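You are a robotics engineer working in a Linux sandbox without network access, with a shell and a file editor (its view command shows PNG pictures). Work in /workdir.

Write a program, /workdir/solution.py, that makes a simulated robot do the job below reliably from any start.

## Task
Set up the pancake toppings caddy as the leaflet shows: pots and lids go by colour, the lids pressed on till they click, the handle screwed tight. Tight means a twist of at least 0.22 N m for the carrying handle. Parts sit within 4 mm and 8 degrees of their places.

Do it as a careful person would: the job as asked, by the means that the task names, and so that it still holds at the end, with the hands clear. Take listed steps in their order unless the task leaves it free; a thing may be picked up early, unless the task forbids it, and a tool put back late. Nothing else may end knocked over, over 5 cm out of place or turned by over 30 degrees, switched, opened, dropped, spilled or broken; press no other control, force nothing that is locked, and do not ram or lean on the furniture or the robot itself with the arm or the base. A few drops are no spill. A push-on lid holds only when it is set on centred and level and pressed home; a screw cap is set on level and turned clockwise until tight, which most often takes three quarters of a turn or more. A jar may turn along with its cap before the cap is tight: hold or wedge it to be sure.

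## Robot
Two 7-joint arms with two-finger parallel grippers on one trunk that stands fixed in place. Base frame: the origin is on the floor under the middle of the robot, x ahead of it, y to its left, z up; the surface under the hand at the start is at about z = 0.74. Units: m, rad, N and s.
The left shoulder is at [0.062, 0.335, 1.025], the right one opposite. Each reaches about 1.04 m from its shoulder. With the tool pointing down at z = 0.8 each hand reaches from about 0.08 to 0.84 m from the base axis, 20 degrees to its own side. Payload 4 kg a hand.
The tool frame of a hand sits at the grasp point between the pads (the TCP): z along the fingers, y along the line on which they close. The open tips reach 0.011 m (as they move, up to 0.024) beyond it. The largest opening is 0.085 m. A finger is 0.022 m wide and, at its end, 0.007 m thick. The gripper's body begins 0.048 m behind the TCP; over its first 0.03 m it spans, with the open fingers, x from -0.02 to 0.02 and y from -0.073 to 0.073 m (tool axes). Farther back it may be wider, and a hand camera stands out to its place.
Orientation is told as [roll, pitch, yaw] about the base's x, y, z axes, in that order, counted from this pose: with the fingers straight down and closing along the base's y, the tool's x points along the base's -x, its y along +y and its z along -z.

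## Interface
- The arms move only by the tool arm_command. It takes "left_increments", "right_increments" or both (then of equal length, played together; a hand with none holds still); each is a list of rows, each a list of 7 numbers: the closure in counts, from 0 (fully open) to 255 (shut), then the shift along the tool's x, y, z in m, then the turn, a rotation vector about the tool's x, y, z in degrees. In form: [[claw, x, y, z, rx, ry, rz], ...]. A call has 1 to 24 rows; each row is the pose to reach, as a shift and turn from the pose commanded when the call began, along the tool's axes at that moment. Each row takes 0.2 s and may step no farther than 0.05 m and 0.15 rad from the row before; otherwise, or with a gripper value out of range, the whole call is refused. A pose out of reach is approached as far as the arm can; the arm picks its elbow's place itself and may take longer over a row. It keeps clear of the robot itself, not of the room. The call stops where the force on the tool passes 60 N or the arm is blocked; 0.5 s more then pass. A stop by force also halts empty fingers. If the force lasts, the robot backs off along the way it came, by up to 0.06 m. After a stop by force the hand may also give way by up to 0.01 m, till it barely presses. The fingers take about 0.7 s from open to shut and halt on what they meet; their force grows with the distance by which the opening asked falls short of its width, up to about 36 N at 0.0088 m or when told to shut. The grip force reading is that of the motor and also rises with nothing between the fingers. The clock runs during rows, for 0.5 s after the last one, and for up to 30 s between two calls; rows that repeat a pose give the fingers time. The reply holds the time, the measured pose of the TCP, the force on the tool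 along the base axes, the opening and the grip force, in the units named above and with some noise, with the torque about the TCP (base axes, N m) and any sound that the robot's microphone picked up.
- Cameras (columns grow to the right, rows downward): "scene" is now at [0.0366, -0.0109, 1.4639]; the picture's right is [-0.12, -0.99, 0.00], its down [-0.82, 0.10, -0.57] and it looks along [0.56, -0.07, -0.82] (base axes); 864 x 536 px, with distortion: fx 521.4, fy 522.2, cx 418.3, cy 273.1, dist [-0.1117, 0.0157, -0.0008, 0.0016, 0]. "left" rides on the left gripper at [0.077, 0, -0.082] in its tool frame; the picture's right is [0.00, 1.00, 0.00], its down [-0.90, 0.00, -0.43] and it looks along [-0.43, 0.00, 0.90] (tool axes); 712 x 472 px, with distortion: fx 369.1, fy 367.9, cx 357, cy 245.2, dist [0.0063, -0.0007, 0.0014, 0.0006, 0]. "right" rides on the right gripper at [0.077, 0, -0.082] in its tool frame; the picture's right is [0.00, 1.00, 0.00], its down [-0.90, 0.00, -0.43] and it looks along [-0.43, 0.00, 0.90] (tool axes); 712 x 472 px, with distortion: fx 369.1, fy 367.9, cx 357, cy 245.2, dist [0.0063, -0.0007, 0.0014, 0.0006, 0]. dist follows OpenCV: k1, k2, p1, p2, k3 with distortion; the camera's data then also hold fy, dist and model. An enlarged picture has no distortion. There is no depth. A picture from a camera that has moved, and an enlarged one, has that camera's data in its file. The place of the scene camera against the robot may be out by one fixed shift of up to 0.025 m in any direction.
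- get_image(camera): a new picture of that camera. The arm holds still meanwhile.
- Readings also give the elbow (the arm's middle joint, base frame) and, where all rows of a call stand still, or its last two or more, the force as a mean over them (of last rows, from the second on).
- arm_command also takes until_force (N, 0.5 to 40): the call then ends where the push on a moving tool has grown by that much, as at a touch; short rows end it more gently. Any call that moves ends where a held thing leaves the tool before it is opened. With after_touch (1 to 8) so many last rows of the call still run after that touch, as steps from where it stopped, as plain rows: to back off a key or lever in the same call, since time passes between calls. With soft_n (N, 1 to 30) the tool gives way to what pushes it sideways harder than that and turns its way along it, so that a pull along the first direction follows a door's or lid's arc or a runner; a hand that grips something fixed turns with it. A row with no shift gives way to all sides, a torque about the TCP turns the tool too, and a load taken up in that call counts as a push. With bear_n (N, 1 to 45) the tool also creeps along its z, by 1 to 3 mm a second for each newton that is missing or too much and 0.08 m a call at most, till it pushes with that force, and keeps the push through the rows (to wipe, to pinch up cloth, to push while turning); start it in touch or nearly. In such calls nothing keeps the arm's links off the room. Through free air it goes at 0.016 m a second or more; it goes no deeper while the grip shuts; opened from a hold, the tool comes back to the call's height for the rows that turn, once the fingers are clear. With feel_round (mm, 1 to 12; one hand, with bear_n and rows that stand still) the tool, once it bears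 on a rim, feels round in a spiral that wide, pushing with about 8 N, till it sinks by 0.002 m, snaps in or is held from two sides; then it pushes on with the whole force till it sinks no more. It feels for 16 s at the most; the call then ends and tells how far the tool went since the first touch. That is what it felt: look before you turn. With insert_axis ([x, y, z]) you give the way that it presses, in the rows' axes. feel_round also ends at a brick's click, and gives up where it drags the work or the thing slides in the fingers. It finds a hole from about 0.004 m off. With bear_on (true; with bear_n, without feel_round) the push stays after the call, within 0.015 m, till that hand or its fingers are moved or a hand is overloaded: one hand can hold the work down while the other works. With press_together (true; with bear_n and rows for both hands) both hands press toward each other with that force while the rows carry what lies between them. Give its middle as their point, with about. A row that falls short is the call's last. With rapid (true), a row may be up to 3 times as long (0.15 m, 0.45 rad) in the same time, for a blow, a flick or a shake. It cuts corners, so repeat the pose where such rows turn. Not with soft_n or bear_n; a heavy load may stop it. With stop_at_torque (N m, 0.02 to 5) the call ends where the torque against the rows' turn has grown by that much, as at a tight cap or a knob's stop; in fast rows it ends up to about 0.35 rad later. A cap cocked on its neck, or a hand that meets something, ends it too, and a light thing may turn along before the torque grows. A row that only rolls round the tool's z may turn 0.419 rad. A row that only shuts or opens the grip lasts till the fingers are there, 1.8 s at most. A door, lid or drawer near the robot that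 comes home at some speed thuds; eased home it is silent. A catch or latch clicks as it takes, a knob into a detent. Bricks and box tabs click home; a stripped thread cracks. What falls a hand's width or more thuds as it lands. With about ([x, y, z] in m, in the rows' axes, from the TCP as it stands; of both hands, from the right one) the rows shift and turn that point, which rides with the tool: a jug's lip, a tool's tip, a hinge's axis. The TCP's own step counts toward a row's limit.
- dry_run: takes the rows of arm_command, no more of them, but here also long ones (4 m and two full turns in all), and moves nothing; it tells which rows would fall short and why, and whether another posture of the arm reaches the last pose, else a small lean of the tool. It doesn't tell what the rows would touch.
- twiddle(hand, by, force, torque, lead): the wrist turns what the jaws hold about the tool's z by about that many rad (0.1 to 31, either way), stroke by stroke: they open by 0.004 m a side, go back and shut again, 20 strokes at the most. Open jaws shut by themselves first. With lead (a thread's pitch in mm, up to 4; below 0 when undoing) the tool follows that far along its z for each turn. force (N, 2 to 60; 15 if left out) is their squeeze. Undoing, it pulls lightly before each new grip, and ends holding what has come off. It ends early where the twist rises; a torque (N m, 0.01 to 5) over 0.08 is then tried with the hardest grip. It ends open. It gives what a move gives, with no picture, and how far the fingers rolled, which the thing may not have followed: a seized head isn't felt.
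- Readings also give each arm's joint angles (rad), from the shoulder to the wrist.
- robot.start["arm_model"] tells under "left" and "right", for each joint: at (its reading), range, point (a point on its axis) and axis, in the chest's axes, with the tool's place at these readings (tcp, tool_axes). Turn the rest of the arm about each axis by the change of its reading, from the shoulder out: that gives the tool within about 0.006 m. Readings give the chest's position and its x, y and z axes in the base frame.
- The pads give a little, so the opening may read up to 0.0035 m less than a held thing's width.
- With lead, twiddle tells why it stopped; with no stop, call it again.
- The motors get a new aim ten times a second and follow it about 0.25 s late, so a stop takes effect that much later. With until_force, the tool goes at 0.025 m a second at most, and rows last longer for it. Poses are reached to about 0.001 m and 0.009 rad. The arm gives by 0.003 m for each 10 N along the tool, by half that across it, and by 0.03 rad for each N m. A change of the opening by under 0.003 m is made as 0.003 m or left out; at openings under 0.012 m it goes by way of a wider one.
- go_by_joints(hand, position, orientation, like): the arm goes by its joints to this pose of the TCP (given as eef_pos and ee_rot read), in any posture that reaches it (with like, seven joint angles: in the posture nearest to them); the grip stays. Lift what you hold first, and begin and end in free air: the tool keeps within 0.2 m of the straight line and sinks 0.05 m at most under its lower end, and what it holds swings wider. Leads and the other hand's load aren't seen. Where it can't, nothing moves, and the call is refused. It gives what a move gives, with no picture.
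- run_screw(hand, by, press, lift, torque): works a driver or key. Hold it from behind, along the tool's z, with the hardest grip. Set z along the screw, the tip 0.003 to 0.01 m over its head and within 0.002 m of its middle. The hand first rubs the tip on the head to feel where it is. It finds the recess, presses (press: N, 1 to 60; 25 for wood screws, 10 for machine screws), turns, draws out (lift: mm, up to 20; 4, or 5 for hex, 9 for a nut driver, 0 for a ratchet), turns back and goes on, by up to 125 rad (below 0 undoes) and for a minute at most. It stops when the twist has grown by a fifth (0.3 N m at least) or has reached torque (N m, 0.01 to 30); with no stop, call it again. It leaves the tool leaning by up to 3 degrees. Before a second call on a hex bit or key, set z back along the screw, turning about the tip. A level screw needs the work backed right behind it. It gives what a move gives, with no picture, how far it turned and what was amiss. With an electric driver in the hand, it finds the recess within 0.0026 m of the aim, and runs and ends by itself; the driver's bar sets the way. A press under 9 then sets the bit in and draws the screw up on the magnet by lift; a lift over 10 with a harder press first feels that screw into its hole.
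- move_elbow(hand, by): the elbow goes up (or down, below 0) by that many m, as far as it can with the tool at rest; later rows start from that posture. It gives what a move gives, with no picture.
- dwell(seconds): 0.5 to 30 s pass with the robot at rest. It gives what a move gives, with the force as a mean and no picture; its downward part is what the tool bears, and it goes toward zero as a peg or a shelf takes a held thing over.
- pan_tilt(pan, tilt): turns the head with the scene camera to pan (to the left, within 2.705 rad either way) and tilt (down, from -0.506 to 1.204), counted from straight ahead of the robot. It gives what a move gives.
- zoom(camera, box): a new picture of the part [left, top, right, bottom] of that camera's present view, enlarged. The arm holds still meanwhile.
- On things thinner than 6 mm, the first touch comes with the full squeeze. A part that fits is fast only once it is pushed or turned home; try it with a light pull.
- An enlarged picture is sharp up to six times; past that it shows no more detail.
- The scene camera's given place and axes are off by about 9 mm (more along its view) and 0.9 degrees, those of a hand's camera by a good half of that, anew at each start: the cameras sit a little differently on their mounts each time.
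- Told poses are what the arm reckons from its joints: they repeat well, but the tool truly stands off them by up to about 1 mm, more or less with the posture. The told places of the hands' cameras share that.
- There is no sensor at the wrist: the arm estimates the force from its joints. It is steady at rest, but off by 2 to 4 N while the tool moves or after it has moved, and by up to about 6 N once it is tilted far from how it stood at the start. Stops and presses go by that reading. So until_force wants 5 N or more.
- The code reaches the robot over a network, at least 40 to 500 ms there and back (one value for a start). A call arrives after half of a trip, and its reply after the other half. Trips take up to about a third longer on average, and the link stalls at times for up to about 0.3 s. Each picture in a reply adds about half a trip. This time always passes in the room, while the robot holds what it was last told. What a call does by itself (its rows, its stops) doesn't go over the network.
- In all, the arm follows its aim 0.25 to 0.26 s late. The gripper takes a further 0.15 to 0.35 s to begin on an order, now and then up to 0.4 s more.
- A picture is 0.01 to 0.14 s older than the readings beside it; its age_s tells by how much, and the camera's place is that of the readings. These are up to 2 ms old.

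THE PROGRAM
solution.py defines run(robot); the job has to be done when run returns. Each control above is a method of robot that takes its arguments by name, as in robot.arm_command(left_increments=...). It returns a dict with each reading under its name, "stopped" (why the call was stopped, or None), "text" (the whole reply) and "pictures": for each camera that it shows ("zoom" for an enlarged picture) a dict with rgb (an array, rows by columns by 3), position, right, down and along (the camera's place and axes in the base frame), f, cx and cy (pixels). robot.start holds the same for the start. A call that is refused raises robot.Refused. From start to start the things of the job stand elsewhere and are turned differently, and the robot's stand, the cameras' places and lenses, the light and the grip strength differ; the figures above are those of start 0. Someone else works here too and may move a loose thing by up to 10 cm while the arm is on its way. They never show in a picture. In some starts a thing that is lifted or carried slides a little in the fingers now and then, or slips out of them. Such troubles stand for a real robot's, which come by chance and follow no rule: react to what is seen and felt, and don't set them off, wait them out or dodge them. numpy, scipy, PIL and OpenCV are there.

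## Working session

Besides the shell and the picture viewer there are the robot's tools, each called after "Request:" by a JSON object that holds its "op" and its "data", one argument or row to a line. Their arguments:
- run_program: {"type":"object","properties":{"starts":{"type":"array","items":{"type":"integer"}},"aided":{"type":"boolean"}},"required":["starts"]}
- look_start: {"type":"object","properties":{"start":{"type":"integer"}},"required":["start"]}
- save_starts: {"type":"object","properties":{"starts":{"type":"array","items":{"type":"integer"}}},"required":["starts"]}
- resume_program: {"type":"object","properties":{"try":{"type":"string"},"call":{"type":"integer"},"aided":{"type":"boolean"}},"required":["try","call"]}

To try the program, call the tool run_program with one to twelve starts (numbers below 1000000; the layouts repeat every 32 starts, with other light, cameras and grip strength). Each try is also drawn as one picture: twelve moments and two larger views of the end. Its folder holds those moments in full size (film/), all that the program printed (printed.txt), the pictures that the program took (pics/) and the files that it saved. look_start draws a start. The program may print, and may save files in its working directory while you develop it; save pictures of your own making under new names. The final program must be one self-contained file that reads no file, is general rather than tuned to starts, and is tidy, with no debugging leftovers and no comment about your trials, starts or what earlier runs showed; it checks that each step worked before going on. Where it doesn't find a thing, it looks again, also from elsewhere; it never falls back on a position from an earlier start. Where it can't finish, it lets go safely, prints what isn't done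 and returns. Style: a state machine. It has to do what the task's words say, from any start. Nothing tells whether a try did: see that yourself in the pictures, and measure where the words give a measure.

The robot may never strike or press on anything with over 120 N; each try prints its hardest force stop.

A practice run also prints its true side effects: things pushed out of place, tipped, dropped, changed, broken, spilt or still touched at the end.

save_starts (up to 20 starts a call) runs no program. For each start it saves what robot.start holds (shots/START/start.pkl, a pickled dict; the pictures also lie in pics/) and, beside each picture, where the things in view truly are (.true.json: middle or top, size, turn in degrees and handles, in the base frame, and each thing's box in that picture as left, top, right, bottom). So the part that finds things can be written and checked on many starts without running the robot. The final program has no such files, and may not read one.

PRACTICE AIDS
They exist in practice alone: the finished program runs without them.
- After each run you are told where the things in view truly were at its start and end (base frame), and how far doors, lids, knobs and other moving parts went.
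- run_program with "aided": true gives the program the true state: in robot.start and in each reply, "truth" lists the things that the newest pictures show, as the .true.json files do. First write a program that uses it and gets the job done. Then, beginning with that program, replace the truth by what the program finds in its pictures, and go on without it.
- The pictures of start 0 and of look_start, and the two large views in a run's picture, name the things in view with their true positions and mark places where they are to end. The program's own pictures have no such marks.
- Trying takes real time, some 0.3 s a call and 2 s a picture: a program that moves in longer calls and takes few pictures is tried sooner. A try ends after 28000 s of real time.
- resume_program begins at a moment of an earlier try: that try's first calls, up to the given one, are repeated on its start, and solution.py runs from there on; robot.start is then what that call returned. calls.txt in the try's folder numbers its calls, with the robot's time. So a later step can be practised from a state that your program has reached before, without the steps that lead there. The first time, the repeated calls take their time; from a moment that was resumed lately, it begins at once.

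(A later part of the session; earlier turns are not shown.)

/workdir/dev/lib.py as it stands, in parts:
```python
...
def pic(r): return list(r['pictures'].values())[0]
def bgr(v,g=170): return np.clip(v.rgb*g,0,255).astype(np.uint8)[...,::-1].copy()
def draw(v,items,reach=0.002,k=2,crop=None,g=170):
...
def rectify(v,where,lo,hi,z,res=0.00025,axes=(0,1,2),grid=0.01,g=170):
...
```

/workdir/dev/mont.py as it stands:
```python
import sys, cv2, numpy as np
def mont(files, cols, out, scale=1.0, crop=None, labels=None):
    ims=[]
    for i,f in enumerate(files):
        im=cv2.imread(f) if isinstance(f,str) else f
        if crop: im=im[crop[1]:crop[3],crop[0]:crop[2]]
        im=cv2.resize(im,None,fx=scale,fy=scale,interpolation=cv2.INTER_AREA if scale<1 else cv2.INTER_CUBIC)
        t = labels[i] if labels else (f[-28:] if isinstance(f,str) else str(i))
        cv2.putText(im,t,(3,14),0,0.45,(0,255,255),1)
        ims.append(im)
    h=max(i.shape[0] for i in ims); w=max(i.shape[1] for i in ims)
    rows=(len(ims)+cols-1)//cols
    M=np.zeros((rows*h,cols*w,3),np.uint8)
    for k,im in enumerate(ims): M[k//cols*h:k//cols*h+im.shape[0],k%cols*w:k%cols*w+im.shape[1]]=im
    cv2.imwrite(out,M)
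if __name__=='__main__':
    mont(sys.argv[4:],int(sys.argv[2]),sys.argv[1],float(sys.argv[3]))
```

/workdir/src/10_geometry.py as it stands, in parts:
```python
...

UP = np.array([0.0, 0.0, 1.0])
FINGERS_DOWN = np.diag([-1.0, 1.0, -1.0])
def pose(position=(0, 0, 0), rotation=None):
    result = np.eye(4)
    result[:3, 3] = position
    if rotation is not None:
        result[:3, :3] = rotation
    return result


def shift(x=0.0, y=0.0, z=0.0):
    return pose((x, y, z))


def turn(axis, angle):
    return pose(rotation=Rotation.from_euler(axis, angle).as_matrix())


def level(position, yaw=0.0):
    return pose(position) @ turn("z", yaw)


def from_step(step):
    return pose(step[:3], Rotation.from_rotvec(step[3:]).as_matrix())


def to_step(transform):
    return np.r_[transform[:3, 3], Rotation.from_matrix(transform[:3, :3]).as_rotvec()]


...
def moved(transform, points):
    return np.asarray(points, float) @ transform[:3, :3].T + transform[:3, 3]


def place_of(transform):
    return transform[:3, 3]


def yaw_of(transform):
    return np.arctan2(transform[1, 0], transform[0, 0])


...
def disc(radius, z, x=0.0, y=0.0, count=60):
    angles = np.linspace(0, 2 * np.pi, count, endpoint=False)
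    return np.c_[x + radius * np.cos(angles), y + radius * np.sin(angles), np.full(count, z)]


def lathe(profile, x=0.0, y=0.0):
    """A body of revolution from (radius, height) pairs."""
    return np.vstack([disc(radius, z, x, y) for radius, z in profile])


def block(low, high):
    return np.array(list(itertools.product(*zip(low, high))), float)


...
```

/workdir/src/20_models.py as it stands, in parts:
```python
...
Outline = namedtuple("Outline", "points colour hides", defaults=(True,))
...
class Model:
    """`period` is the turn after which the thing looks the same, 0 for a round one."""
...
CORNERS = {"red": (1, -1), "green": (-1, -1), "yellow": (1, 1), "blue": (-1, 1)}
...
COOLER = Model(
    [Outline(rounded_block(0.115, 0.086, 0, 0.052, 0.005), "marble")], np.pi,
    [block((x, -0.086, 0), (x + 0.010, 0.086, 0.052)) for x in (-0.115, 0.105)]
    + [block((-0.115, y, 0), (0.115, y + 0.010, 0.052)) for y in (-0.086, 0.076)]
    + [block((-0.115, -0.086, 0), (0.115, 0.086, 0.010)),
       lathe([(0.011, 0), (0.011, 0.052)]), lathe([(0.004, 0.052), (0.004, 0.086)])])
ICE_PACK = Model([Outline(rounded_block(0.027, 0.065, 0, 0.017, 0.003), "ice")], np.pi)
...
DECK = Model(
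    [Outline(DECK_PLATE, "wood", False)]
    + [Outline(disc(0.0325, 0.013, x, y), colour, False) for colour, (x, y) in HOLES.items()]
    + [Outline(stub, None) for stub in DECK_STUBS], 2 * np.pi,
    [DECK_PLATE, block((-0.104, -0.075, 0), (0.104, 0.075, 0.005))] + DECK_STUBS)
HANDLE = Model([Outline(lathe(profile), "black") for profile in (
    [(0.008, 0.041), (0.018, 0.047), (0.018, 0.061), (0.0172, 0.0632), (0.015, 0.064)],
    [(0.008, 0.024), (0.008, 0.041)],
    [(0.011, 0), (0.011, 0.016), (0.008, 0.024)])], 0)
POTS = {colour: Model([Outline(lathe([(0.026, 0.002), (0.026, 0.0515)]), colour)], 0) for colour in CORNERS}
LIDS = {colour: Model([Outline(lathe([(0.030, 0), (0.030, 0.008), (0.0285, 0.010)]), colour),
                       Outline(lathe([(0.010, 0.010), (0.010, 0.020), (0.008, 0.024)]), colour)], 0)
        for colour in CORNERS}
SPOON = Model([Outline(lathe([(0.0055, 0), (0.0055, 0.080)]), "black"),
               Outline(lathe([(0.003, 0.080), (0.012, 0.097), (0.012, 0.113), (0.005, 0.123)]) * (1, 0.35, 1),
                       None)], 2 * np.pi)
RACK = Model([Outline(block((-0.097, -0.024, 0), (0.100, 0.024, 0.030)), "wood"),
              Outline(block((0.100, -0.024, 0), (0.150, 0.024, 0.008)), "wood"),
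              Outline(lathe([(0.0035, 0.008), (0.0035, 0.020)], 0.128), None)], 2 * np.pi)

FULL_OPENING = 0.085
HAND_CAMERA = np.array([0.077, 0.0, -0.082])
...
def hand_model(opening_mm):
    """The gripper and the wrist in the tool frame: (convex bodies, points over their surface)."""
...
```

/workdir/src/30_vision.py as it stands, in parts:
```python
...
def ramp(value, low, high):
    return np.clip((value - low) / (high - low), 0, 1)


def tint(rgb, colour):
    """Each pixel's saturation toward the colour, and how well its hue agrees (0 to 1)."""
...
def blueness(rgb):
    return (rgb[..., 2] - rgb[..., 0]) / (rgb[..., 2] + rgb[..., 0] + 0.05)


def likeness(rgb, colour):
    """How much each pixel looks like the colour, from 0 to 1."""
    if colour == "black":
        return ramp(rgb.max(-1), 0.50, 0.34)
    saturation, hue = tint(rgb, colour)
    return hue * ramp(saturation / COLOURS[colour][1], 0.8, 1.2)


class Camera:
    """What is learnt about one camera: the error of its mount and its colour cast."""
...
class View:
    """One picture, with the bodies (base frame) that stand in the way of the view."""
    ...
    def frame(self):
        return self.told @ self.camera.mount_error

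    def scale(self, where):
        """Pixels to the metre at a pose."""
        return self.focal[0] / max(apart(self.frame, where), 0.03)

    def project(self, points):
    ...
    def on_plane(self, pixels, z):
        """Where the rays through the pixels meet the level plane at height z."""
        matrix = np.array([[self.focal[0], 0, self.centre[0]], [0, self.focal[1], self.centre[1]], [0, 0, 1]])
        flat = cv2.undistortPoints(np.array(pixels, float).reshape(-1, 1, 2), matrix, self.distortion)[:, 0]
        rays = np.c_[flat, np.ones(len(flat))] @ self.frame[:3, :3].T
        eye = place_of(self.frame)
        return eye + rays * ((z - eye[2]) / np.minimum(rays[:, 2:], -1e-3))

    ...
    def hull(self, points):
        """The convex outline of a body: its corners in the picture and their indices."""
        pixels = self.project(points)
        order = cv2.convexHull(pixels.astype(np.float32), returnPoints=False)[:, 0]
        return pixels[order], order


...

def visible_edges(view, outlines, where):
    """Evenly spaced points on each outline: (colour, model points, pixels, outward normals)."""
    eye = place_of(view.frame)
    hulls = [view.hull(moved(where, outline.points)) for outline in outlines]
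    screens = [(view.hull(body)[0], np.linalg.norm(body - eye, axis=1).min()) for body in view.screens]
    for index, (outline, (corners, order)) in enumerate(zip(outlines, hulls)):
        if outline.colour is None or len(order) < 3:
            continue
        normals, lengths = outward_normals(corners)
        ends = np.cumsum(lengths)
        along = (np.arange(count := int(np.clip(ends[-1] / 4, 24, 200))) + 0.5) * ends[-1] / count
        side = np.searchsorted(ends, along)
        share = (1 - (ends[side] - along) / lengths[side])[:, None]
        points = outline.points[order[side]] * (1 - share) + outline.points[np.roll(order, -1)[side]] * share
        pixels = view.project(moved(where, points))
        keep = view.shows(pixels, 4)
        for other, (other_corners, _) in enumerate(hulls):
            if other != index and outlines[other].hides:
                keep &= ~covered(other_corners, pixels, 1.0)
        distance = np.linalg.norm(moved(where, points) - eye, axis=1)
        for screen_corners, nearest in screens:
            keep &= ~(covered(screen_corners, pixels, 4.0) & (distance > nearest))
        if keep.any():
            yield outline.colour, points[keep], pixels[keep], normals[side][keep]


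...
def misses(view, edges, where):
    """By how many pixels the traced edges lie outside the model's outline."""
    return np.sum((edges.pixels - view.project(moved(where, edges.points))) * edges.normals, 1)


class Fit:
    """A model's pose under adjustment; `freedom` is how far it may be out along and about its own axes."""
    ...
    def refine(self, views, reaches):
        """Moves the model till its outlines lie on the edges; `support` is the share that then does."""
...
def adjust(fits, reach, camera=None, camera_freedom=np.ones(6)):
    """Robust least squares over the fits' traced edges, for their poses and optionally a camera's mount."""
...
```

```bash
cd /workdir && cat > dev/t8.py <<'EOF'
exec(open('/workdir/dev/lib.py').read())
names={'red':'cranberry','green':'chives','yellow':'apple sauce','blue':'sour cream'}
D=pickle.load(open('runs/009_start6/data.pkl','rb'))
S=pickle.load(open('shots/6/start.pkl','rb'))
tr=pickle.load(open('runs/005_start6/scene.pkl','rb'))
truth={}
for t in tr['truth']: truth.setdefault(t['name'],[]).append(level(t['centre'][:2]+[t['foot_top_z'][0]],0))
hand='right'; th=[(LIDS[c],truth[c+' pot lid'][0]) for c in names]
cam=Camera(S['pictures'][hand])
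R=[d for d in D if d['hand']==hand and d['tag']=='cal']
V=[View(d['pic'],cam,[moved(d['tool'],b) for b in hand_model(round(d['gap']*1000))[0]][:6]) for d in R]
obs=[]
for i,(m,w) in enumerate(th):
    for v in V:
        g=Fit(m.outlines,w,np.array([.02,.02,.01,0,0,0])).refine([v],(.015,.008,.004,.002))
        if g.support>0.4 and g.matched>20: obs.append((i,v,g.traces[0][1]))
def warp(e,x):
    p=e.points.copy(); r=np.hypot(p[:,0],p[:,1]); low=(p[:,2]<0.004); top=(r>0.02)&~low
    p[:,:2]*=(1+(x[6]*low+x[7]*top)/r)[:,None]; p[:,2]+=x[8]*low+x[9]*top
    return e._replace(points=p)
def res(x):
    cam.mount_error=from_step(x[:6])
    return np.concatenate([misses(v,warp(e,x),th[i][1]@shift(*x[10+2*i:12+2*i]))[e.found] for i,v,e in obs]+[x*10,x[10:]*8000])
s=least_squares(res,np.zeros(18),loss='soft_l1',f_scale=0.5,x_scale=0.001)
print('mad %.3f'%np.median(np.abs(s.fun)),s.x[:6],s.x[6:10]*1000,(s.x[10:].reshape(-1,2)*1000).round(1).tolist())
res(s.x)
ims=[]
for vi,i in ((4,0),(4,2),(3,2),(4,1),(0,2),(1,1)):
    v=V[vi]; ims.append(draw(v,[(th[i][0].outlines,th[i][1])],0.003,k=5,crop=8))
v=V[4]
for c in ('yellow','green'):
    ims.append(draw(v,[(POTS[c].outlines,truth[names[c]+' pot'][0])],0.003,k=4,crop=8))
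mont(ims,4,'/tmp/m1.png',0.8)
EOF
python3 dev/t8.py
```

```text
mad 0.247 [-0.003  -0.0004  0.0023  0.0021  0.0059  0.0014] [-1.2967 -0.9426 -0.3431  0.8383] [[-1.7, -1.0], [-1.7, 0.0], [-1.7, -0.9], [-0.0, -0.0]]
```

View /tmp/m1.png

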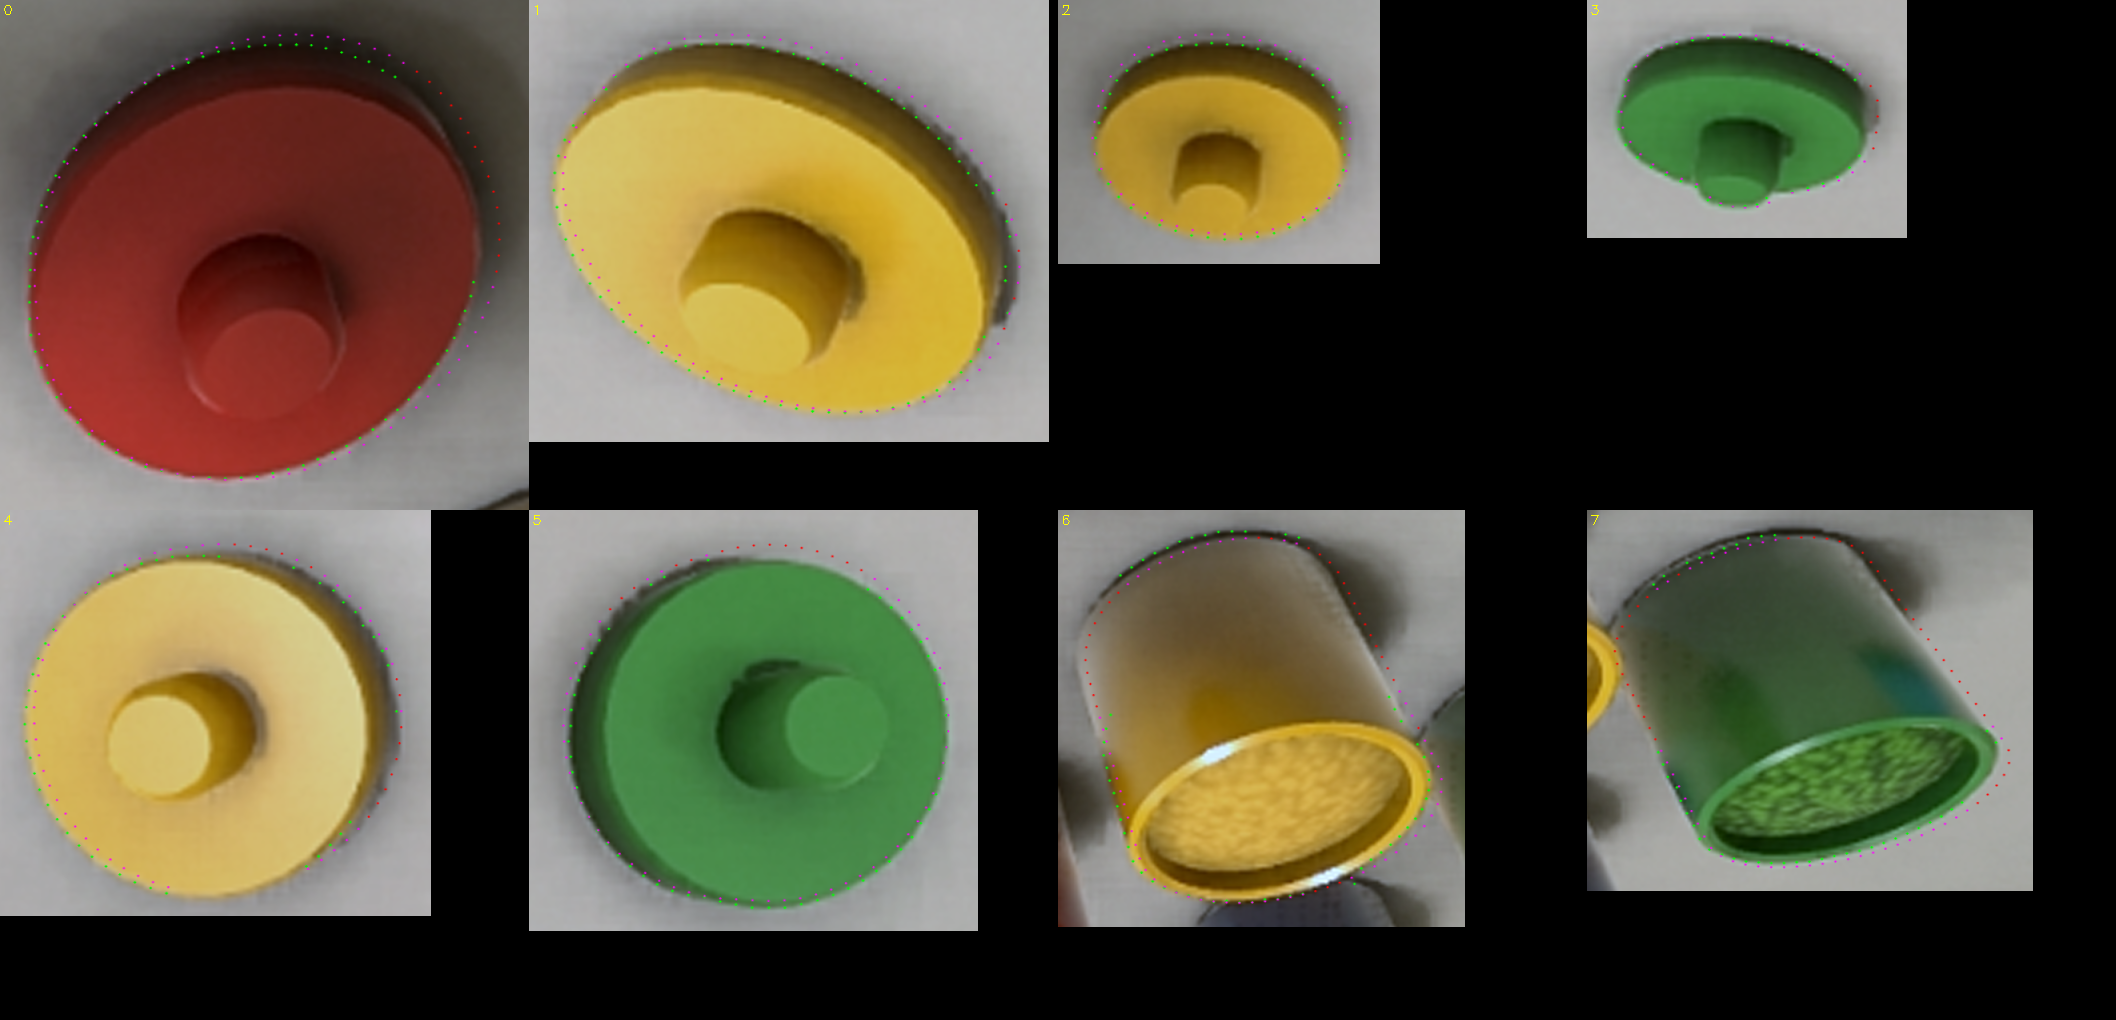

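```bash
cd /workdir
cat > dev/t9.py <<'EOF'
exec(open('/workdir/dev/lib.py').read())
ims=[]
for s in (1,5):
    p=pic(pickle.load(open(f'runs/005_start{s}/scene.pkl','rb'))); v=View(p,Camera(p))
    im=cv2.resize(bgr(v)[0:200,300:600],None,fx=3.3,fy=3.3,interpolation=cv2.INTER_CUBIC); ims.append(im)
mont(ims,2,'/tmp/m1.png')
EOF
python3 dev/t9.py; python3 dev/mont.py /tmp/m2.png 3 0.8 runs/004_start0/pics/0{18,23,28,33,37}_left.png runs/009_start6/film/04_57s.png
```

```text
(no output)
```

View /tmp/m1.png

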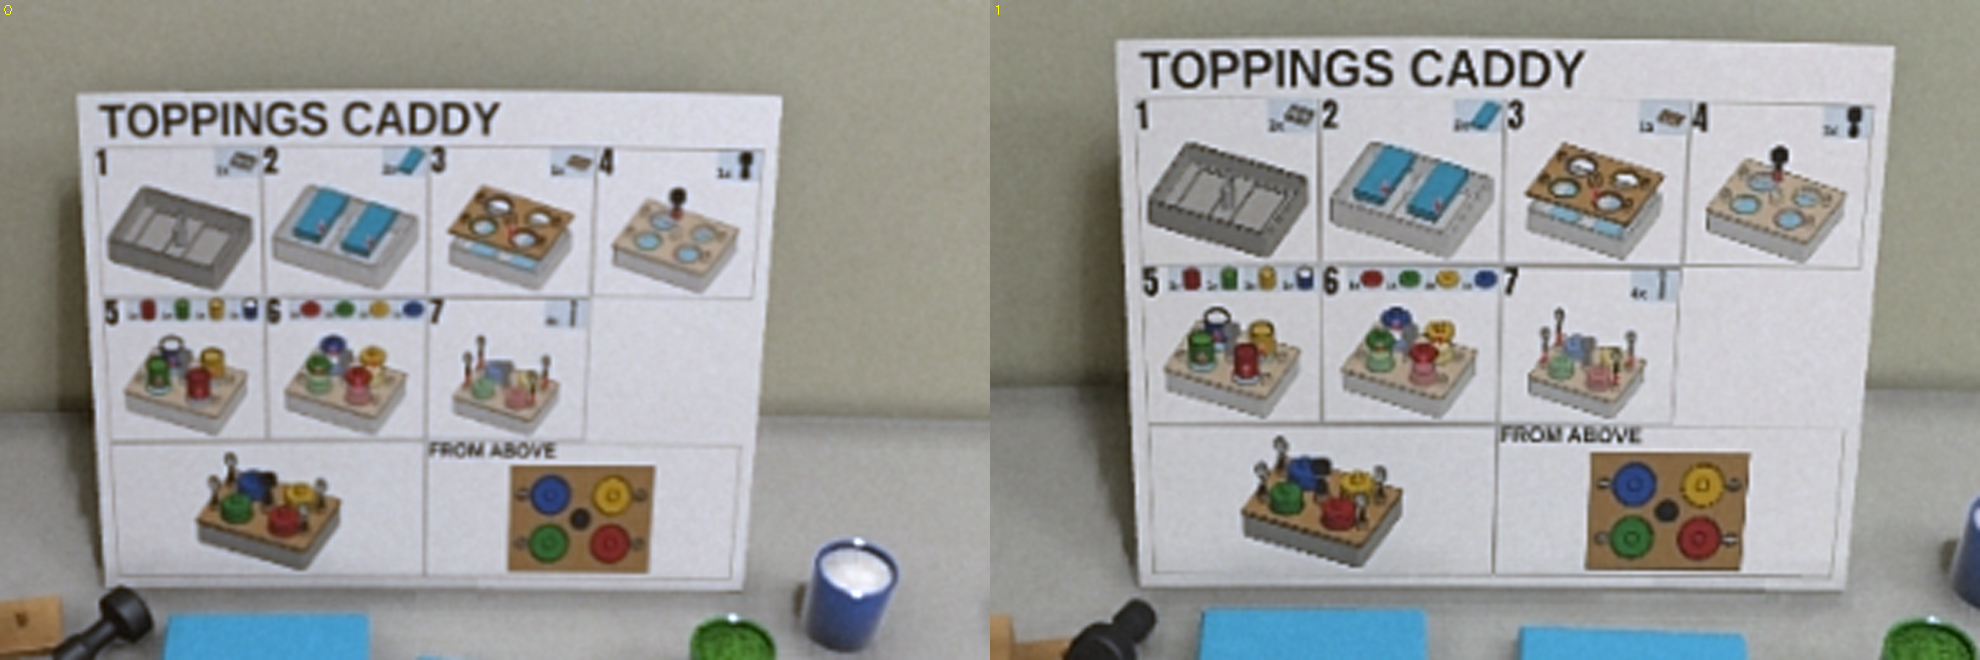

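View /tmp/m2.png

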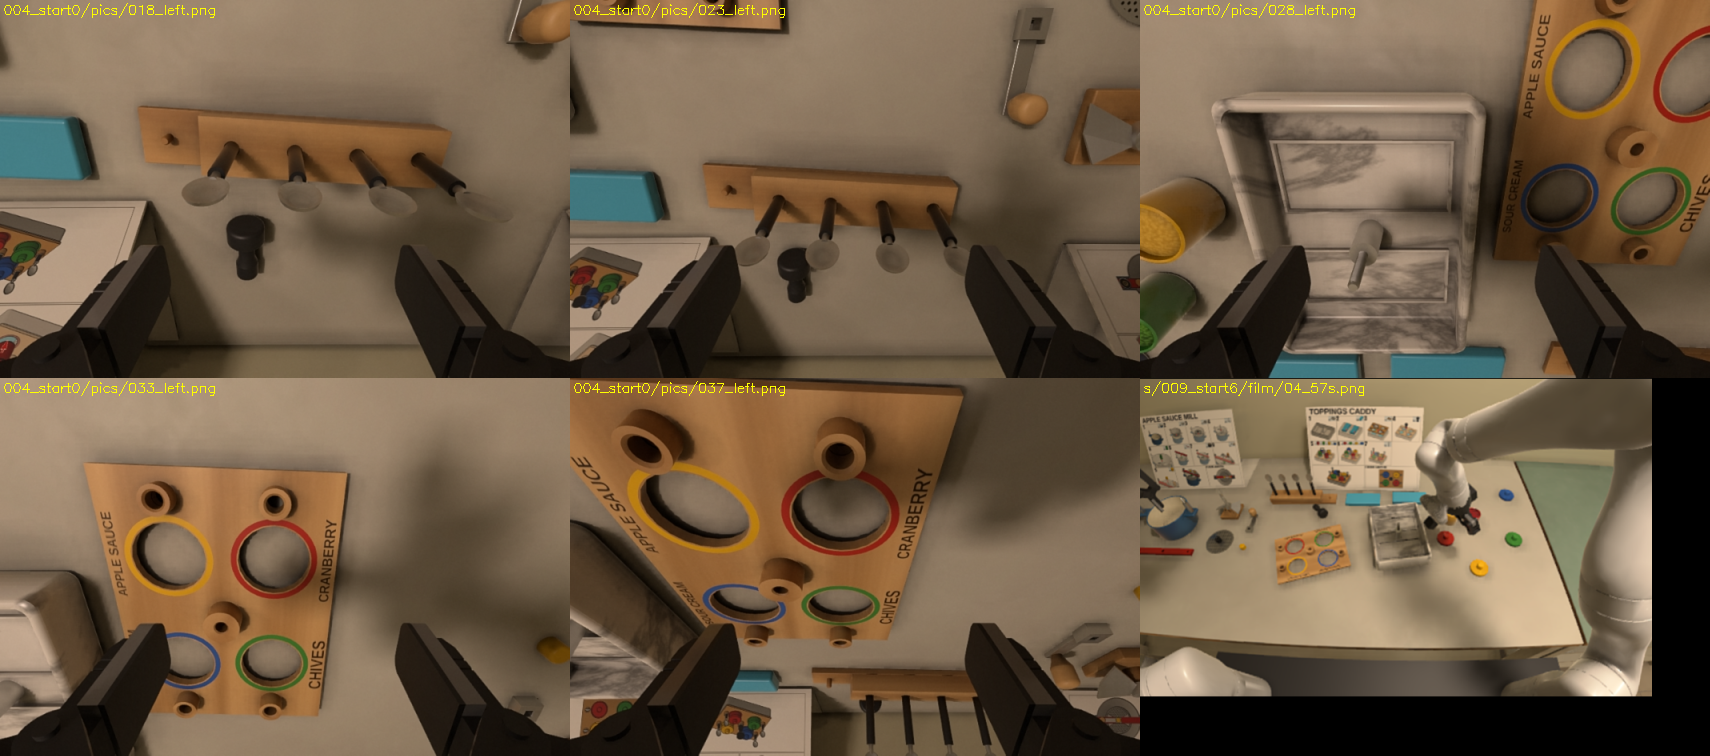

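```bash
cd /workdir && python3 - <<'EOF'
import re
p='src/20_models.py'; s=open(p).read()
s=s.replace('''POTS = {colour: Model([Outline(lathe([(0.026, 0.002), (0.026, 0.0515)]), colour)], 0) for colour in CORNERS}
LIDS = {colour: Model([Outline(lathe([(0.030, 0), (0.030, 0.008), (0.0285, 0.010)]), colour),
                       Outline(lathe([(0.010, 0.010), (0.010, 0.020), (0.008, 0.024)]), colour)], 0)
        for colour in CORNERS}''','''POTS = {colour: Model([Outline(disc(0.0255, 0.0515), colour, False)], 0, [lathe([(0.026, 0), (0.026, 0.052)])])
        for colour in CORNERS}
LIDS = {colour: Model([Outline(lathe([(0.0287, 0), (0.0287, 0.010)]), colour),
                       Outline(lathe([(0.0095, 0.010), (0.0090, 0.024)]), colour)], 0) for colour in CORNERS}''')
s=s.replace("(0.115, 0.086, 0.010)),","(0.115, 0.086, 0.014)),")
open(p,'w').write(s)
EOF
cat >> dev/lib.py <<'EOF'
NAMES={'red':'cranberry','green':'chives','yellow':'apple sauce','blue':'sour cream'}
def truth_of(lst):
    truth={}
    for t in lst: truth.setdefault(t['name'],[]).append(level(t['centre'][:2]+[t['foot_top_z'][0]],np.radians(t['yaw'])))
    return truth
def survey(s,calibrate=True):
    d=f'/workdir/runs/00{5 if 1<=s<=8 else 6}_start{s}'
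    r=pickle.load(open(d+'/scene.pkl','rb')); p=pic(r); cam=Camera(p); v=View(p,cam); T=truth_of(r['truth'])
    zp=json.load(open(d+'/pics/006_zoom.json')); zp['rgb']=cv2.imread(d+'/pics/006_zoom.png')[...,::-1]; z=View(zp,cam)
    if calibrate:
        th=[(LIDS[c],T[c+' pot lid'][0]) for c in NAMES if c+' pot lid' in T]+[(DECK,T['caddy deck'][0])]+[(ICE_PACK,w) for w in T['ice pack']]
        fits=[]
        for m,w in th:
            g=Fit(m.outlines,w,np.array([.03,.03,.001,0,0,.03*(m.period>0)])).refine([v],(.035,.02,.01,.005,.003))
            if g.support>0.5: f=Fit(m.outlines,w,np.zeros(6)); f.traces=g.traces; fits.append(f)
        adjust(fits,0.04,cam,np.array([.02]*3+[.02]*3))
    return v,z,T
EOF
cat > dev/t9.py <<'EOF'
exec(open('/workdir/dev/lib.py').read())
for s,cs,wall in ((1,[(77,93),(783,96),(742,590),(106,587)],(900,420)),(5,[(1116-990,39),(1895-990,46),(1844-990,590),(1141-990,586)],(930,392))):
    v,z,T=survey(s); print(to_step(v.camera.mount_error))
    P=lambda c:(np.array(c,float)+0.5)/3.3-0.5+(300,0)
    def board(x): return level((x[0],x[1],0.74),x[2])@turn('y',x[3])
    def res(x): return (v.project(moved(board(x),[(0,x[4],x[5]),(0,-x[4],x[5]),(0,-x[4],0.002),(0,x[4],0.002)]))-P(cs)).ravel()
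    r=least_squares(res,[.8,0,0,.3,.18,.27]); print(r.x,np.abs(r.fun).max(),'wall',v.on_plane([P(wall)],0.74))
    if s==1: im=rectify(v,board(r.x)@turn('z',np.pi),(-.2,0),(.2,.3),0,res=0.0004,axes=(1,2,0),grid=0.02); cv2.imwrite('/tmp/m1.png',im)
EOF
python3 dev/t9.py
```

```text
[ 0.0067  0.0105  0.0123  0.0024 -0.0071 -0.004 ]
[ 0.8006 -0.0194 -0.0041  0.5165  0.211   0.3038] 0.11951932921101616 wall [[ 0.9895 -0.3744  0.74  ]]
[ 0.0172  0.0108  0.0164  0.0144 -0.007  -0.0018]
[ 0.7939 -0.0752 -0.0049  0.5154  0.2105  0.3039] 0.1955281428656388 wall [[ 0.9909 -0.3707  0.74  ]]
```

View /tmp/m1.png

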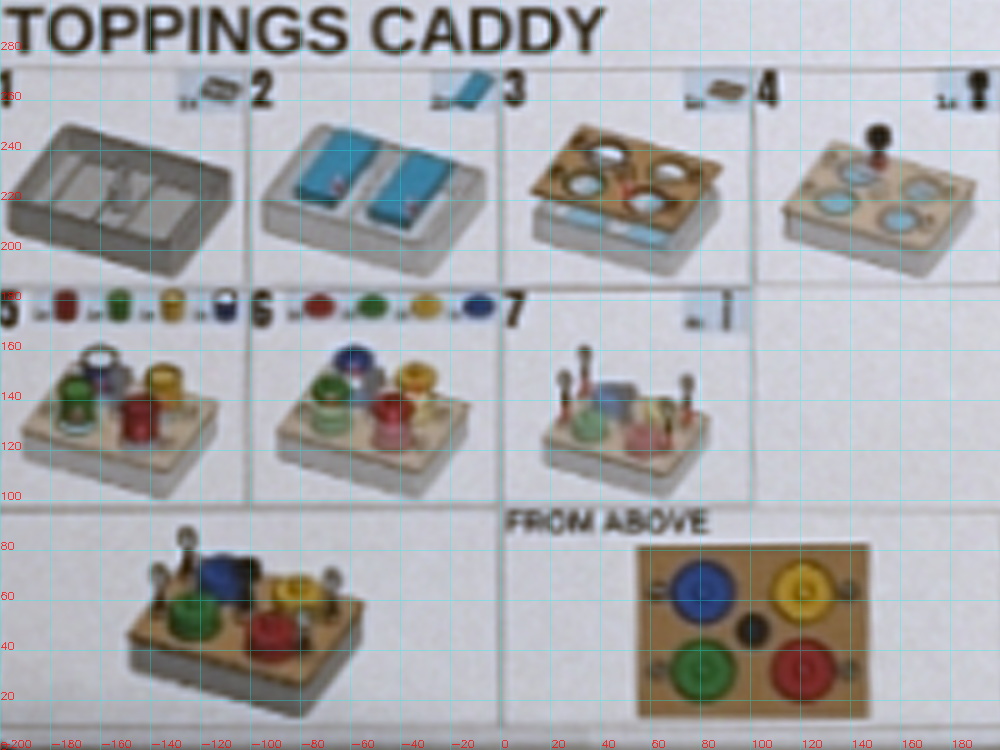

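```bash
cd /workdir
python3 - <<'EOF'
p='src/20_models.py'; s=open(p).read()
s=s.replace('''FULL_OPENING = 0.085''','''

def on_leaflet(points):
    """From (rightward, upward) on the leaflet's leaning board to its model's frame."""
    across, upward = np.array(points, float).T[:2]
    return np.c_[upward * np.sin(0.52), -across, upward * np.cos(0.52)]


LEAFLET_BOARD = on_leaflet([(-0.212, 0), (0.212, 0), (0.212, 0.305), (-0.212, 0.305)])
LEAFLET = Model(
    [Outline(on_leaflet(block((0.054, 0.013), (0.146, 0.082))), "wood", False),
     Outline(on_leaflet([(0.032, 0.250), (0.088, 0.233), (0.070, 0.201), (0.010, 0.223)]), "wood", False),
     Outline(on_leaflet([(-0.068, 0.248), (-0.048, 0.243), (-0.067, 0.217), (-0.083, 0.222)]), "ice", False)]
    + [Outline(on_leaflet(disc(0.013, 0, 0.100 + 0.020 * x, 0.0475 + 0.0155 * y)), colour, False)
       for colour, (x, y) in CORNERS.items()], 2 * np.pi,
    [np.vstack([LEAFLET_BOARD, LEAFLET_BOARD * (1.3, 1, 0)])])

FULL_OPENING = 0.085''').replace('''2 * np.pi)



def on_leaflet''','''2 * np.pi)


def on_leaflet''')
open(p,'w').write(s)
p='src/30_vision.py'; s=open(p).read()
s=s.replace('''        return ramp(rgb.max(-1), 0.50, 0.34)
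''','''        return ramp(rgb.max(-1), 0.50, 0.34)
    if colour == "marble":
        return ramp(cv2.GaussianBlur(blueness(rgb), (0, 0), 2), 0.005, 0.03) * ramp(blueness(rgb), 0.2, 0.12)
''')
s+='''def search(view, outlines, stances, around, radius, count):
    """Slides each stance over the table; returns the best (score, pose) pairs for colour inside and none outside."""
    cell, rim = 0.003, 80
    half = int(radius / cell) + rim
    grid = np.moveaxis(np.mgrid[-half:half + 1, -half:half + 1], 0, -1) * cell + around[:2]
    open_view = np.ones(view.rgb.shape[:2], np.float32)
    for body in view.screens:
        cv2.fillConvexPoly(open_view, view.hull(body)[0].astype(np.int32), 0)
    colour_map = functools.cache(lambda colour: likeness(view.rgb, colour).astype(np.float32) * open_view)

    @functools.cache
    def layer(colour, height):
        pixels = view.project(np.dstack([grid, np.full(grid.shape[:2], height)])).astype(np.float32)
        return cv2.blur(cv2.remap(colour_map(colour), pixels[..., 0], pixels[..., 1], cv2.INTER_LINEAR), (3, 3))

    middle = view.on_plane([view.size / 2], TABLE)[0] * (1, 1, 0)
    inner = 2 * (half - rim) + 1
    scores = np.zeros((len(stances), inner, inner), np.float32)
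    for score, stance in zip(scores, stances):
        where = pose(middle) @ stance
        edges = list(visible_edges(view, outlines, where, screened=False))
        for colour, points, pixels, normals in edges:
            some = slice(None, None, len(points) // 24 + 1)
            heights = moved(where, points[some])[:, 2].round(2)
            for offset, sign in ((-0.003, 1), (0.007, -1)):
                probes = view.on_plane(pixels[some] + normals[some] * offset * view.scale(where), heights[:, None])
                cells = np.clip(np.round((probes - middle)[:, :2] / cell).astype(int) + rim, 0, 2 * rim)
                for (i, j), height in zip(cells, heights):
                    score += layer(colour, height)[i:i + inner, j:j + inner] * np.float32(sign / len(heights) / len(edges))
    best, results = scores.max(0), []
    for _ in range(count):
        i, j = np.unravel_index(best.argmax(), best.shape)
        results.append((best[i, j], shift(*grid[i + rim, j + rim]) @ stances[scores[:, i, j].argmax()]))
        cv2.circle(best, (int(j), int(i)), 9, -1.0, -1)
    return results


'''
s=s.replace("def visible_edges(view, outlines, where):","def visible_edges(view, outlines, where, screened=True):").replace("for body in view.screens]\n    for index","for body in view.screens if screened]\n    for index")
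open(p,'w').write(s)
p='src/10_geometry.py'; s=open(p).read()
s=s.replace("UP = np.array","TABLE = 0.74\nUP = np.array")
open(p,'w').write(s)
EOF
cat > dev/t10.py <<'EOF'
exec(open('/workdir/dev/lib.py').read())
import time
LYING=shift(-0.032,0,0.0111)@turn('y',np.radians(82.5))
def stances(m,rest=np.eye(4),step=10,period=None):
    p=m.period if period is None else period
    return [level((0,0,TABLE),a)@rest for a in np.arange(0,max(p,1e-3)-1e-6,np.radians(step))]
for s in map(int,sys.argv[1:]):
    v,z,T=survey(s); out=[]; items=[]
    todo=[('cooler',COOLER,T['marble cooler']),('deck',DECK,T['caddy deck']),('pack',ICE_PACK,T['ice pack']),('rack',RACK,[pose(np.mean([place_of(w) for w in T['topping spoon']],0))]),('leaf',LEAFLET,None),('handle',HANDLE,None)]
    for c,n in NAMES.items(): todo+=[(c[0]+'lid',LIDS[c],T.get(c+' pot lid')),(c[0]+'pot',POTS[c],T.get(n+' pot'))]
    t0=time.time()
    for name,m,tr in todo:
        st=stances(m,LYING,15,2*np.pi) if m is HANDLE else [level((0,0,TABLE),a) for a in np.radians(np.arange(-30,31,5))] if m is LEAFLET else stances(m)
        res=search(v,m.outlines,st,np.array([0.6,0]),0.62,3); txt=''
        for k,(sc,w) in enumerate(res):
            free=np.array([.002,.02,.02,.3,0,0]) if m is HANDLE else np.array([.02,.02,.002,0,0,.2*(m.period>0)])
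            f=Fit(m.outlines,w,free).refine([v],(.012,.006,.003))
            e=min(np.hypot(*(f.where-t)[:2,3]) for t in tr)*1000 if tr else -1
            txt+=' %.2f/%.2f/%s'%(sc,f.support,'%d'%e if e<20 else 'X')
            if k<(2 if name=='pack' else 1): items.append((m.outlines,f.where))
            if k==0 and name in('leaf','handle'): txt+='[%.3f %.3f %d]'%(*f.where[:2,3],np.degrees(yaw_of(f.where if name=='leaf' else f.where@turn('y',-np.pi/2))))
        out.append(name+txt)
    print(s,'%.0fs'%(time.time()-t0),' | '.join(out))
    cv2.imwrite(f'/tmp/s{s}.png',draw(v,items,0.003,k=2))
EOF
(python3 dev/t10.py 0 1 2 3 > /tmp/a.txt 2>&1 &  python3 dev/t10.py 8 9 12 14 > /tmp/b.txt 2>&1; wait); cat /tmp/a.txt /tmp/b.txt
```

```text
0 3s cooler 0.31/0.06/X 0.31/0.05/X 0.31/0.03/X | deck 0.43/0.95/0 0.19/0.12/X 0.19/0.11/X | pack 0.75/0.93/1 0.70/0.93/1 0.46/0.52/X | rack 0.61/0.94/2 0.50/0.23/X 0.49/0.46/X | leaf 0.62/0.91/-1[0.793 -0.073 0] 0.38/0.94/-1 0.36/0.85/-1 | handle 0.64/0.33/-1[0.152 0.129 99] 0.63/0.92/-1 0.62/0.25/-1 | rlid 0.87/1.00/0 0.70/0.75/X 0.29/0.42/X | rpot 0.92/0.50/X 0.69/0.88/0 0.41/0.33/X | glid 0.79/1.00/0 0.62/0.75/X 0.21/0.17/X | gpot 0.92/0.58/X 0.75/0.79/0 0.22/0.25/X | ylid 0.77/1.00/0 0.37/0.60/X 0.20/0.15/X | ypot 0.93/0.44/X 0.59/0.67/1 0.22/0.50/X | blid 0.82/0.67/3 0.27/0.74/X 0.25/0.33/X | bpot 0.87/0.88/X 0.30/0.46/X 0.26/0.54/X
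1 3s cooler 0.34/0.00/X 0.34/0.00/X 0.32/0.05/X | deck 0.32/0.82/0 0.20/0.16/X 0.19/0.14/X | pack 0.74/1.00/3 0.59/0.65/3 0.45/0.55/X | rack 0.63/0.93/1 0.53/0.68/X 0.52/0.24/X | leaf 0.60/0.92/-1[0.801 -0.020 0] 0.38/0.83/-1 0.38/0.67/-1 | handle 0.77/0.93/-1[0.721 0.209 -45] 0.58/0.39/-1 0.50/0.41/-1 | rlid 0.91/1.00/0 0.62/0.79/X 0.37/0.68/X | rpot 0.95/0.58/X 0.66/0.92/0 0.39/0.42/X | glid 0.80/1.00/0 0.58/0.67/X 0.19/0.46/X | gpot 0.93/0.54/X 0.67/0.79/1 0.21/0.33/X | ylid 0.76/1.00/0 0.42/0.79/X 0.22/0.52/X | ypot 0.92/0.54/X 0.62/0.79/1 0.28/0.38/X | blid 0.81/0.77/4 0.25/0.64/X 0.22/0.46/X | bpot 0.89/0.96/X 0.30/0.58/X 0.24/0.29/X
2 3s cooler 0.43/0.21/X 0.42/0.32/X 0.41/0.28/X | deck 0.38/0.87/4 0.18/0.20/X 0.17/0.14/X | pack 0.70/0.82/2 0.55/0.90/1 0.52/0.56/X | rack 0.68/0.88/5 0.52/0.71/X 0.48/0.69/X | leaf 0.58/0.93/-1[0.847 0.034 -3] 0.40/0.74/-1 0.37/0.60/-1 | handle 0.85/0.95/-1[0.728 0.123 69] 0.52/0.45/-1 0.49/0.21/-1 | rlid 0.91/1.00/0 0.66/0.88/X 0.37/0.58/X | rpot 0.94/0.54/X 0.68/0.83/0 0.36/0.46/X | glid 0.81/1.00/0 0.61/0.79/X 0.20/0.39/X | gpot 0.92/0.42/X 0.67/0.75/1 0.23/0.42/X | ylid 0.76/1.00/0 0.44/0.71/X 0.19/0.50/X | ypot 0.94/0.54/X 0.52/0.71/2 0.26/0.46/X | blid 0.79/0.77/5 0.25/0.79/X 0.20/0.23/X | bpot 0.88/1.00/X 0.28/0.54/17 0.25/0.29/X
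3 3s cooler 0.43/0.67/X 0.38/0.51/X 0.37/0.52/X | deck 0.40/0.92/0 0.16/0.18/X 0.16/0.14/X | pack 0.71/0.92/0 0.61/0.79/0 0.44/0.58/X | rack 0.53/0.88/2 0.47/0.25/X 0.45/0.68/X | leaf 0.58/0.87/-1[0.788 -0.044 0] 0.37/0.74/-1 0.36/0.83/-1 | handle 0.74/0.89/-1[0.769 0.252 -160] 0.54/0.46/-1 0.47/0.27/-1 | rlid 0.87/1.00/0 0.67/0.79/X 0.39/0.62/X | rpot 0.97/0.54/X 0.70/0.88/1 0.36/0.62/X | glid 0.75/1.00/0 0.63/0.75/X 0.20/0.46/X | gpot 0.91/0.62/X 0.71/0.79/0 0.21/0.46/X | ylid 0.76/1.00/0 0.40/0.83/X 0.20/0.54/X | ypot 0.93/0.46/X 0.56/0.79/1 0.25/0.38/X | blid 0.81/1.00/6 0.25/0.83/X 0.20/0.29/X | bpot 0.85/1.00/X 0.26/0.33/X 0.25/0.29/X
8 3s cooler 0.33/0.61/X 0.33/0.40/X 0.32/0.59/X | deck 0.36/0.84/0 0.22/0.13/X 0.17/0.17/X | pack 0.68/1.00/1 0.52/0.72/0 0.44/0.55/X | rack 0.58/0.96/2 0.48/0.39/X 0.48/0.68/X | leaf 0.56/0.93/-1[0.802 -0.021 0] 0.37/0.93/-1 0.35/0.92/-1 | handle 0.74/1.00/-1[0.735 0.239 11] 0.65/0.54/-1 0.52/0.25/-1 | rlid 0.88/1.00/0 0.63/0.67/X 0.40/0.67/X | rpot 0.96/0.54/X 0.71/0.83/2 0.33/0.33/X | glid 0.81/0.83/0 0.60/0.71/X 0.20/0.46/X | gpot 0.95/0.54/X 0.72/0.79/0 0.21/0.25/X | ylid 0.72/1.00/1 0.36/0.75/X 0.16/0.17/X | ypot 0.94/0.58/X 0.49/0.75/0 0.21/0.38/X | blid 0.82/0.65/7 0.28/0.86/X 0.19/0.33/X | bpot 0.89/0.67/X 0.31/0.29/14 0.24/0.29/X
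9 3s cooler 0.46/0.29/X 0.41/0.26/X 0.41/0.32/X | deck 0.32/0.85/2 0.19/0.11/X 0.19/0.21/X | pack 0.68/0.83/0 0.65/0.60/1 0.46/0.50/X | rack 0.58/0.90/0 0.55/0.72/X 0.46/0.28/X | leaf 0.56/0.89/-1[0.797 0.049 0] 0.37/0.85/-1 0.37/0.88/-1 | handle 0.52/0.26/-1[0.181 -0.243 -98] 0.50/0.57/-1 0.46/0.28/-1 | rlid 0.86/1.00/1 0.65/0.75/X 0.42/0.62/X | rpot 0.93/0.54/X 0.69/0.75/0 0.37/0.54/X | glid 0.84/1.00/0 0.63/0.75/X 0.21/0.38/X | gpot 0.92/0.54/X 0.72/0.79/0 0.21/0.21/X | ylid 0.76/1.00/0 0.41/0.71/X 0.17/0.50/X | ypot 0.95/0.54/X 0.51/0.75/1 0.23/0.33/X | blid 0.79/0.59/8 0.28/0.45/X 0.27/0.45/X | bpot 0.90/0.75/X 0.40/0.50/X 0.25/0.29/X
12 3s cooler 0.45/0.30/X 0.44/0.31/X 0.41/0.23/X | deck 0.35/0.91/0 0.18/0.21/X 0.17/0.17/X | pack 0.67/0.95/1 0.63/0.79/3 0.38/0.50/17 | rack 0.52/0.95/2 0.48/0.15/X 0.46/0.72/X | leaf 0.59/0.95/-1[0.801 0.021 0] 0.39/0.84/-1 0.37/0.93/-1 | handle 0.80/0.98/-1[0.660 0.218 137] 0.62/0.55/-1 0.51/0.22/-1 | rlid 0.86/1.00/0 0.65/0.79/X 0.43/0.71/X | rpot 0.94/0.42/X 0.67/0.79/0 0.43/0.42/X | glid 0.83/0.96/0 0.63/0.79/X 0.18/0.42/X | gpot 0.94/0.50/X 0.72/0.75/1 0.21/0.25/X | ylid 0.72/1.00/0 0.42/0.71/X 0.21/0.58/X | ypot 0.95/0.50/X 0.53/0.75/0 0.23/0.33/X | blid 0.84/0.79/1 0.29/0.55/X 0.27/0.33/X | bpot 0.90/0.88/X 0.36/0.46/X 0.25/0.58/X
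14 3s cooler 0.36/0.50/X 0.34/0.56/17 0.33/0.56/X | deck 0.45/0.90/0 0.19/0.09/X 0.19/0.18/X | pack 0.67/0.87/2 0.53/0.77/1 0.43/0.54/X | rack 0.67/0.92/2 0.51/0.70/X 0.50/0.36/X | leaf 0.57/0.86/-1[0.793 -0.058 0] 0.37/0.81/-1 0.37/0.89/-1 | handle 0.69/1.00/-1[0.688 0.085 3] 0.66/0.32/-1 0.63/0.31/-1 | rlid 0.81/0.96/0 0.60/0.75/X 0.48/0.69/X | rpot 0.94/0.46/X 0.67/0.75/0 0.40/0.33/X | glid 0.73/1.00/0 0.55/0.62/X 0.23/0.29/X | gpot 0.92/0.50/X 0.70/0.79/1 0.26/0.25/X | ylid 0.70/1.00/0 0.41/0.58/X 0.23/0.61/X | ypot 0.95/0.52/X 0.56/0.75/1 0.26/0.33/X | blid 0.72/0.58/0 0.29/0.73/X 0.24/0.27/X | bpot 0.90/0.75/X 0.46/0.50/X 0.24/0.29/X
```

```bash
cd /workdir && cat > dev/t11.py <<'EOF'
exec(open('/workdir/dev/lib.py').read())
ims=[];ims2=[]
for s in (0,2,3,8,9,14):
    v,z,T=survey(s)
    b=cv2.GaussianBlur(blueness(v.rgb),(0,0),1.5)
    ims.append(cv2.cvtColor(np.clip(128+b*1500,0,255).astype(np.uint8),cv2.COLOR_GRAY2BGR)[100:480,200:700])
    for m,w in ((LIDS['blue'],T['blue pot lid'][0]),(POTS['blue'],T['sour cream pot'][0])):
        ims2.append(draw(v,[(m.outlines,w)],0.004,k=7,crop=10))
        px=v.project(moved(w,[(0.02,0,0.01)]))[0].astype(int); 
        if m is LIDS['blue']: print(v.rgb[px[1]+3,px[0]],tint(v.rgb[px[1]+3,px[0]],'blue'))
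mont(ims,3,'/tmp/m1.png'); mont(ims2,6,'/tmp/m2.png')
EOF
python3 dev/t11.py
```

```text
[0.2367 0.4648 0.9655] (np.float32(0.91586226), np.float32(1.0))
[0.2658 0.4964 1.0179] (np.float32(0.88823974), np.float32(1.0))
[0.2647 0.4874 1.0543] (np.float32(0.92468596), np.float32(1.0))
[0.256  0.5    1.0143] (np.float32(0.89734614), np.float32(1.0))
[0.2857 0.487  0.9457] (np.float32(0.80687314), np.float32(1.0))
[0.2953 0.5154 1.0286] (np.float32(0.84034055), np.float32(1.0))
```

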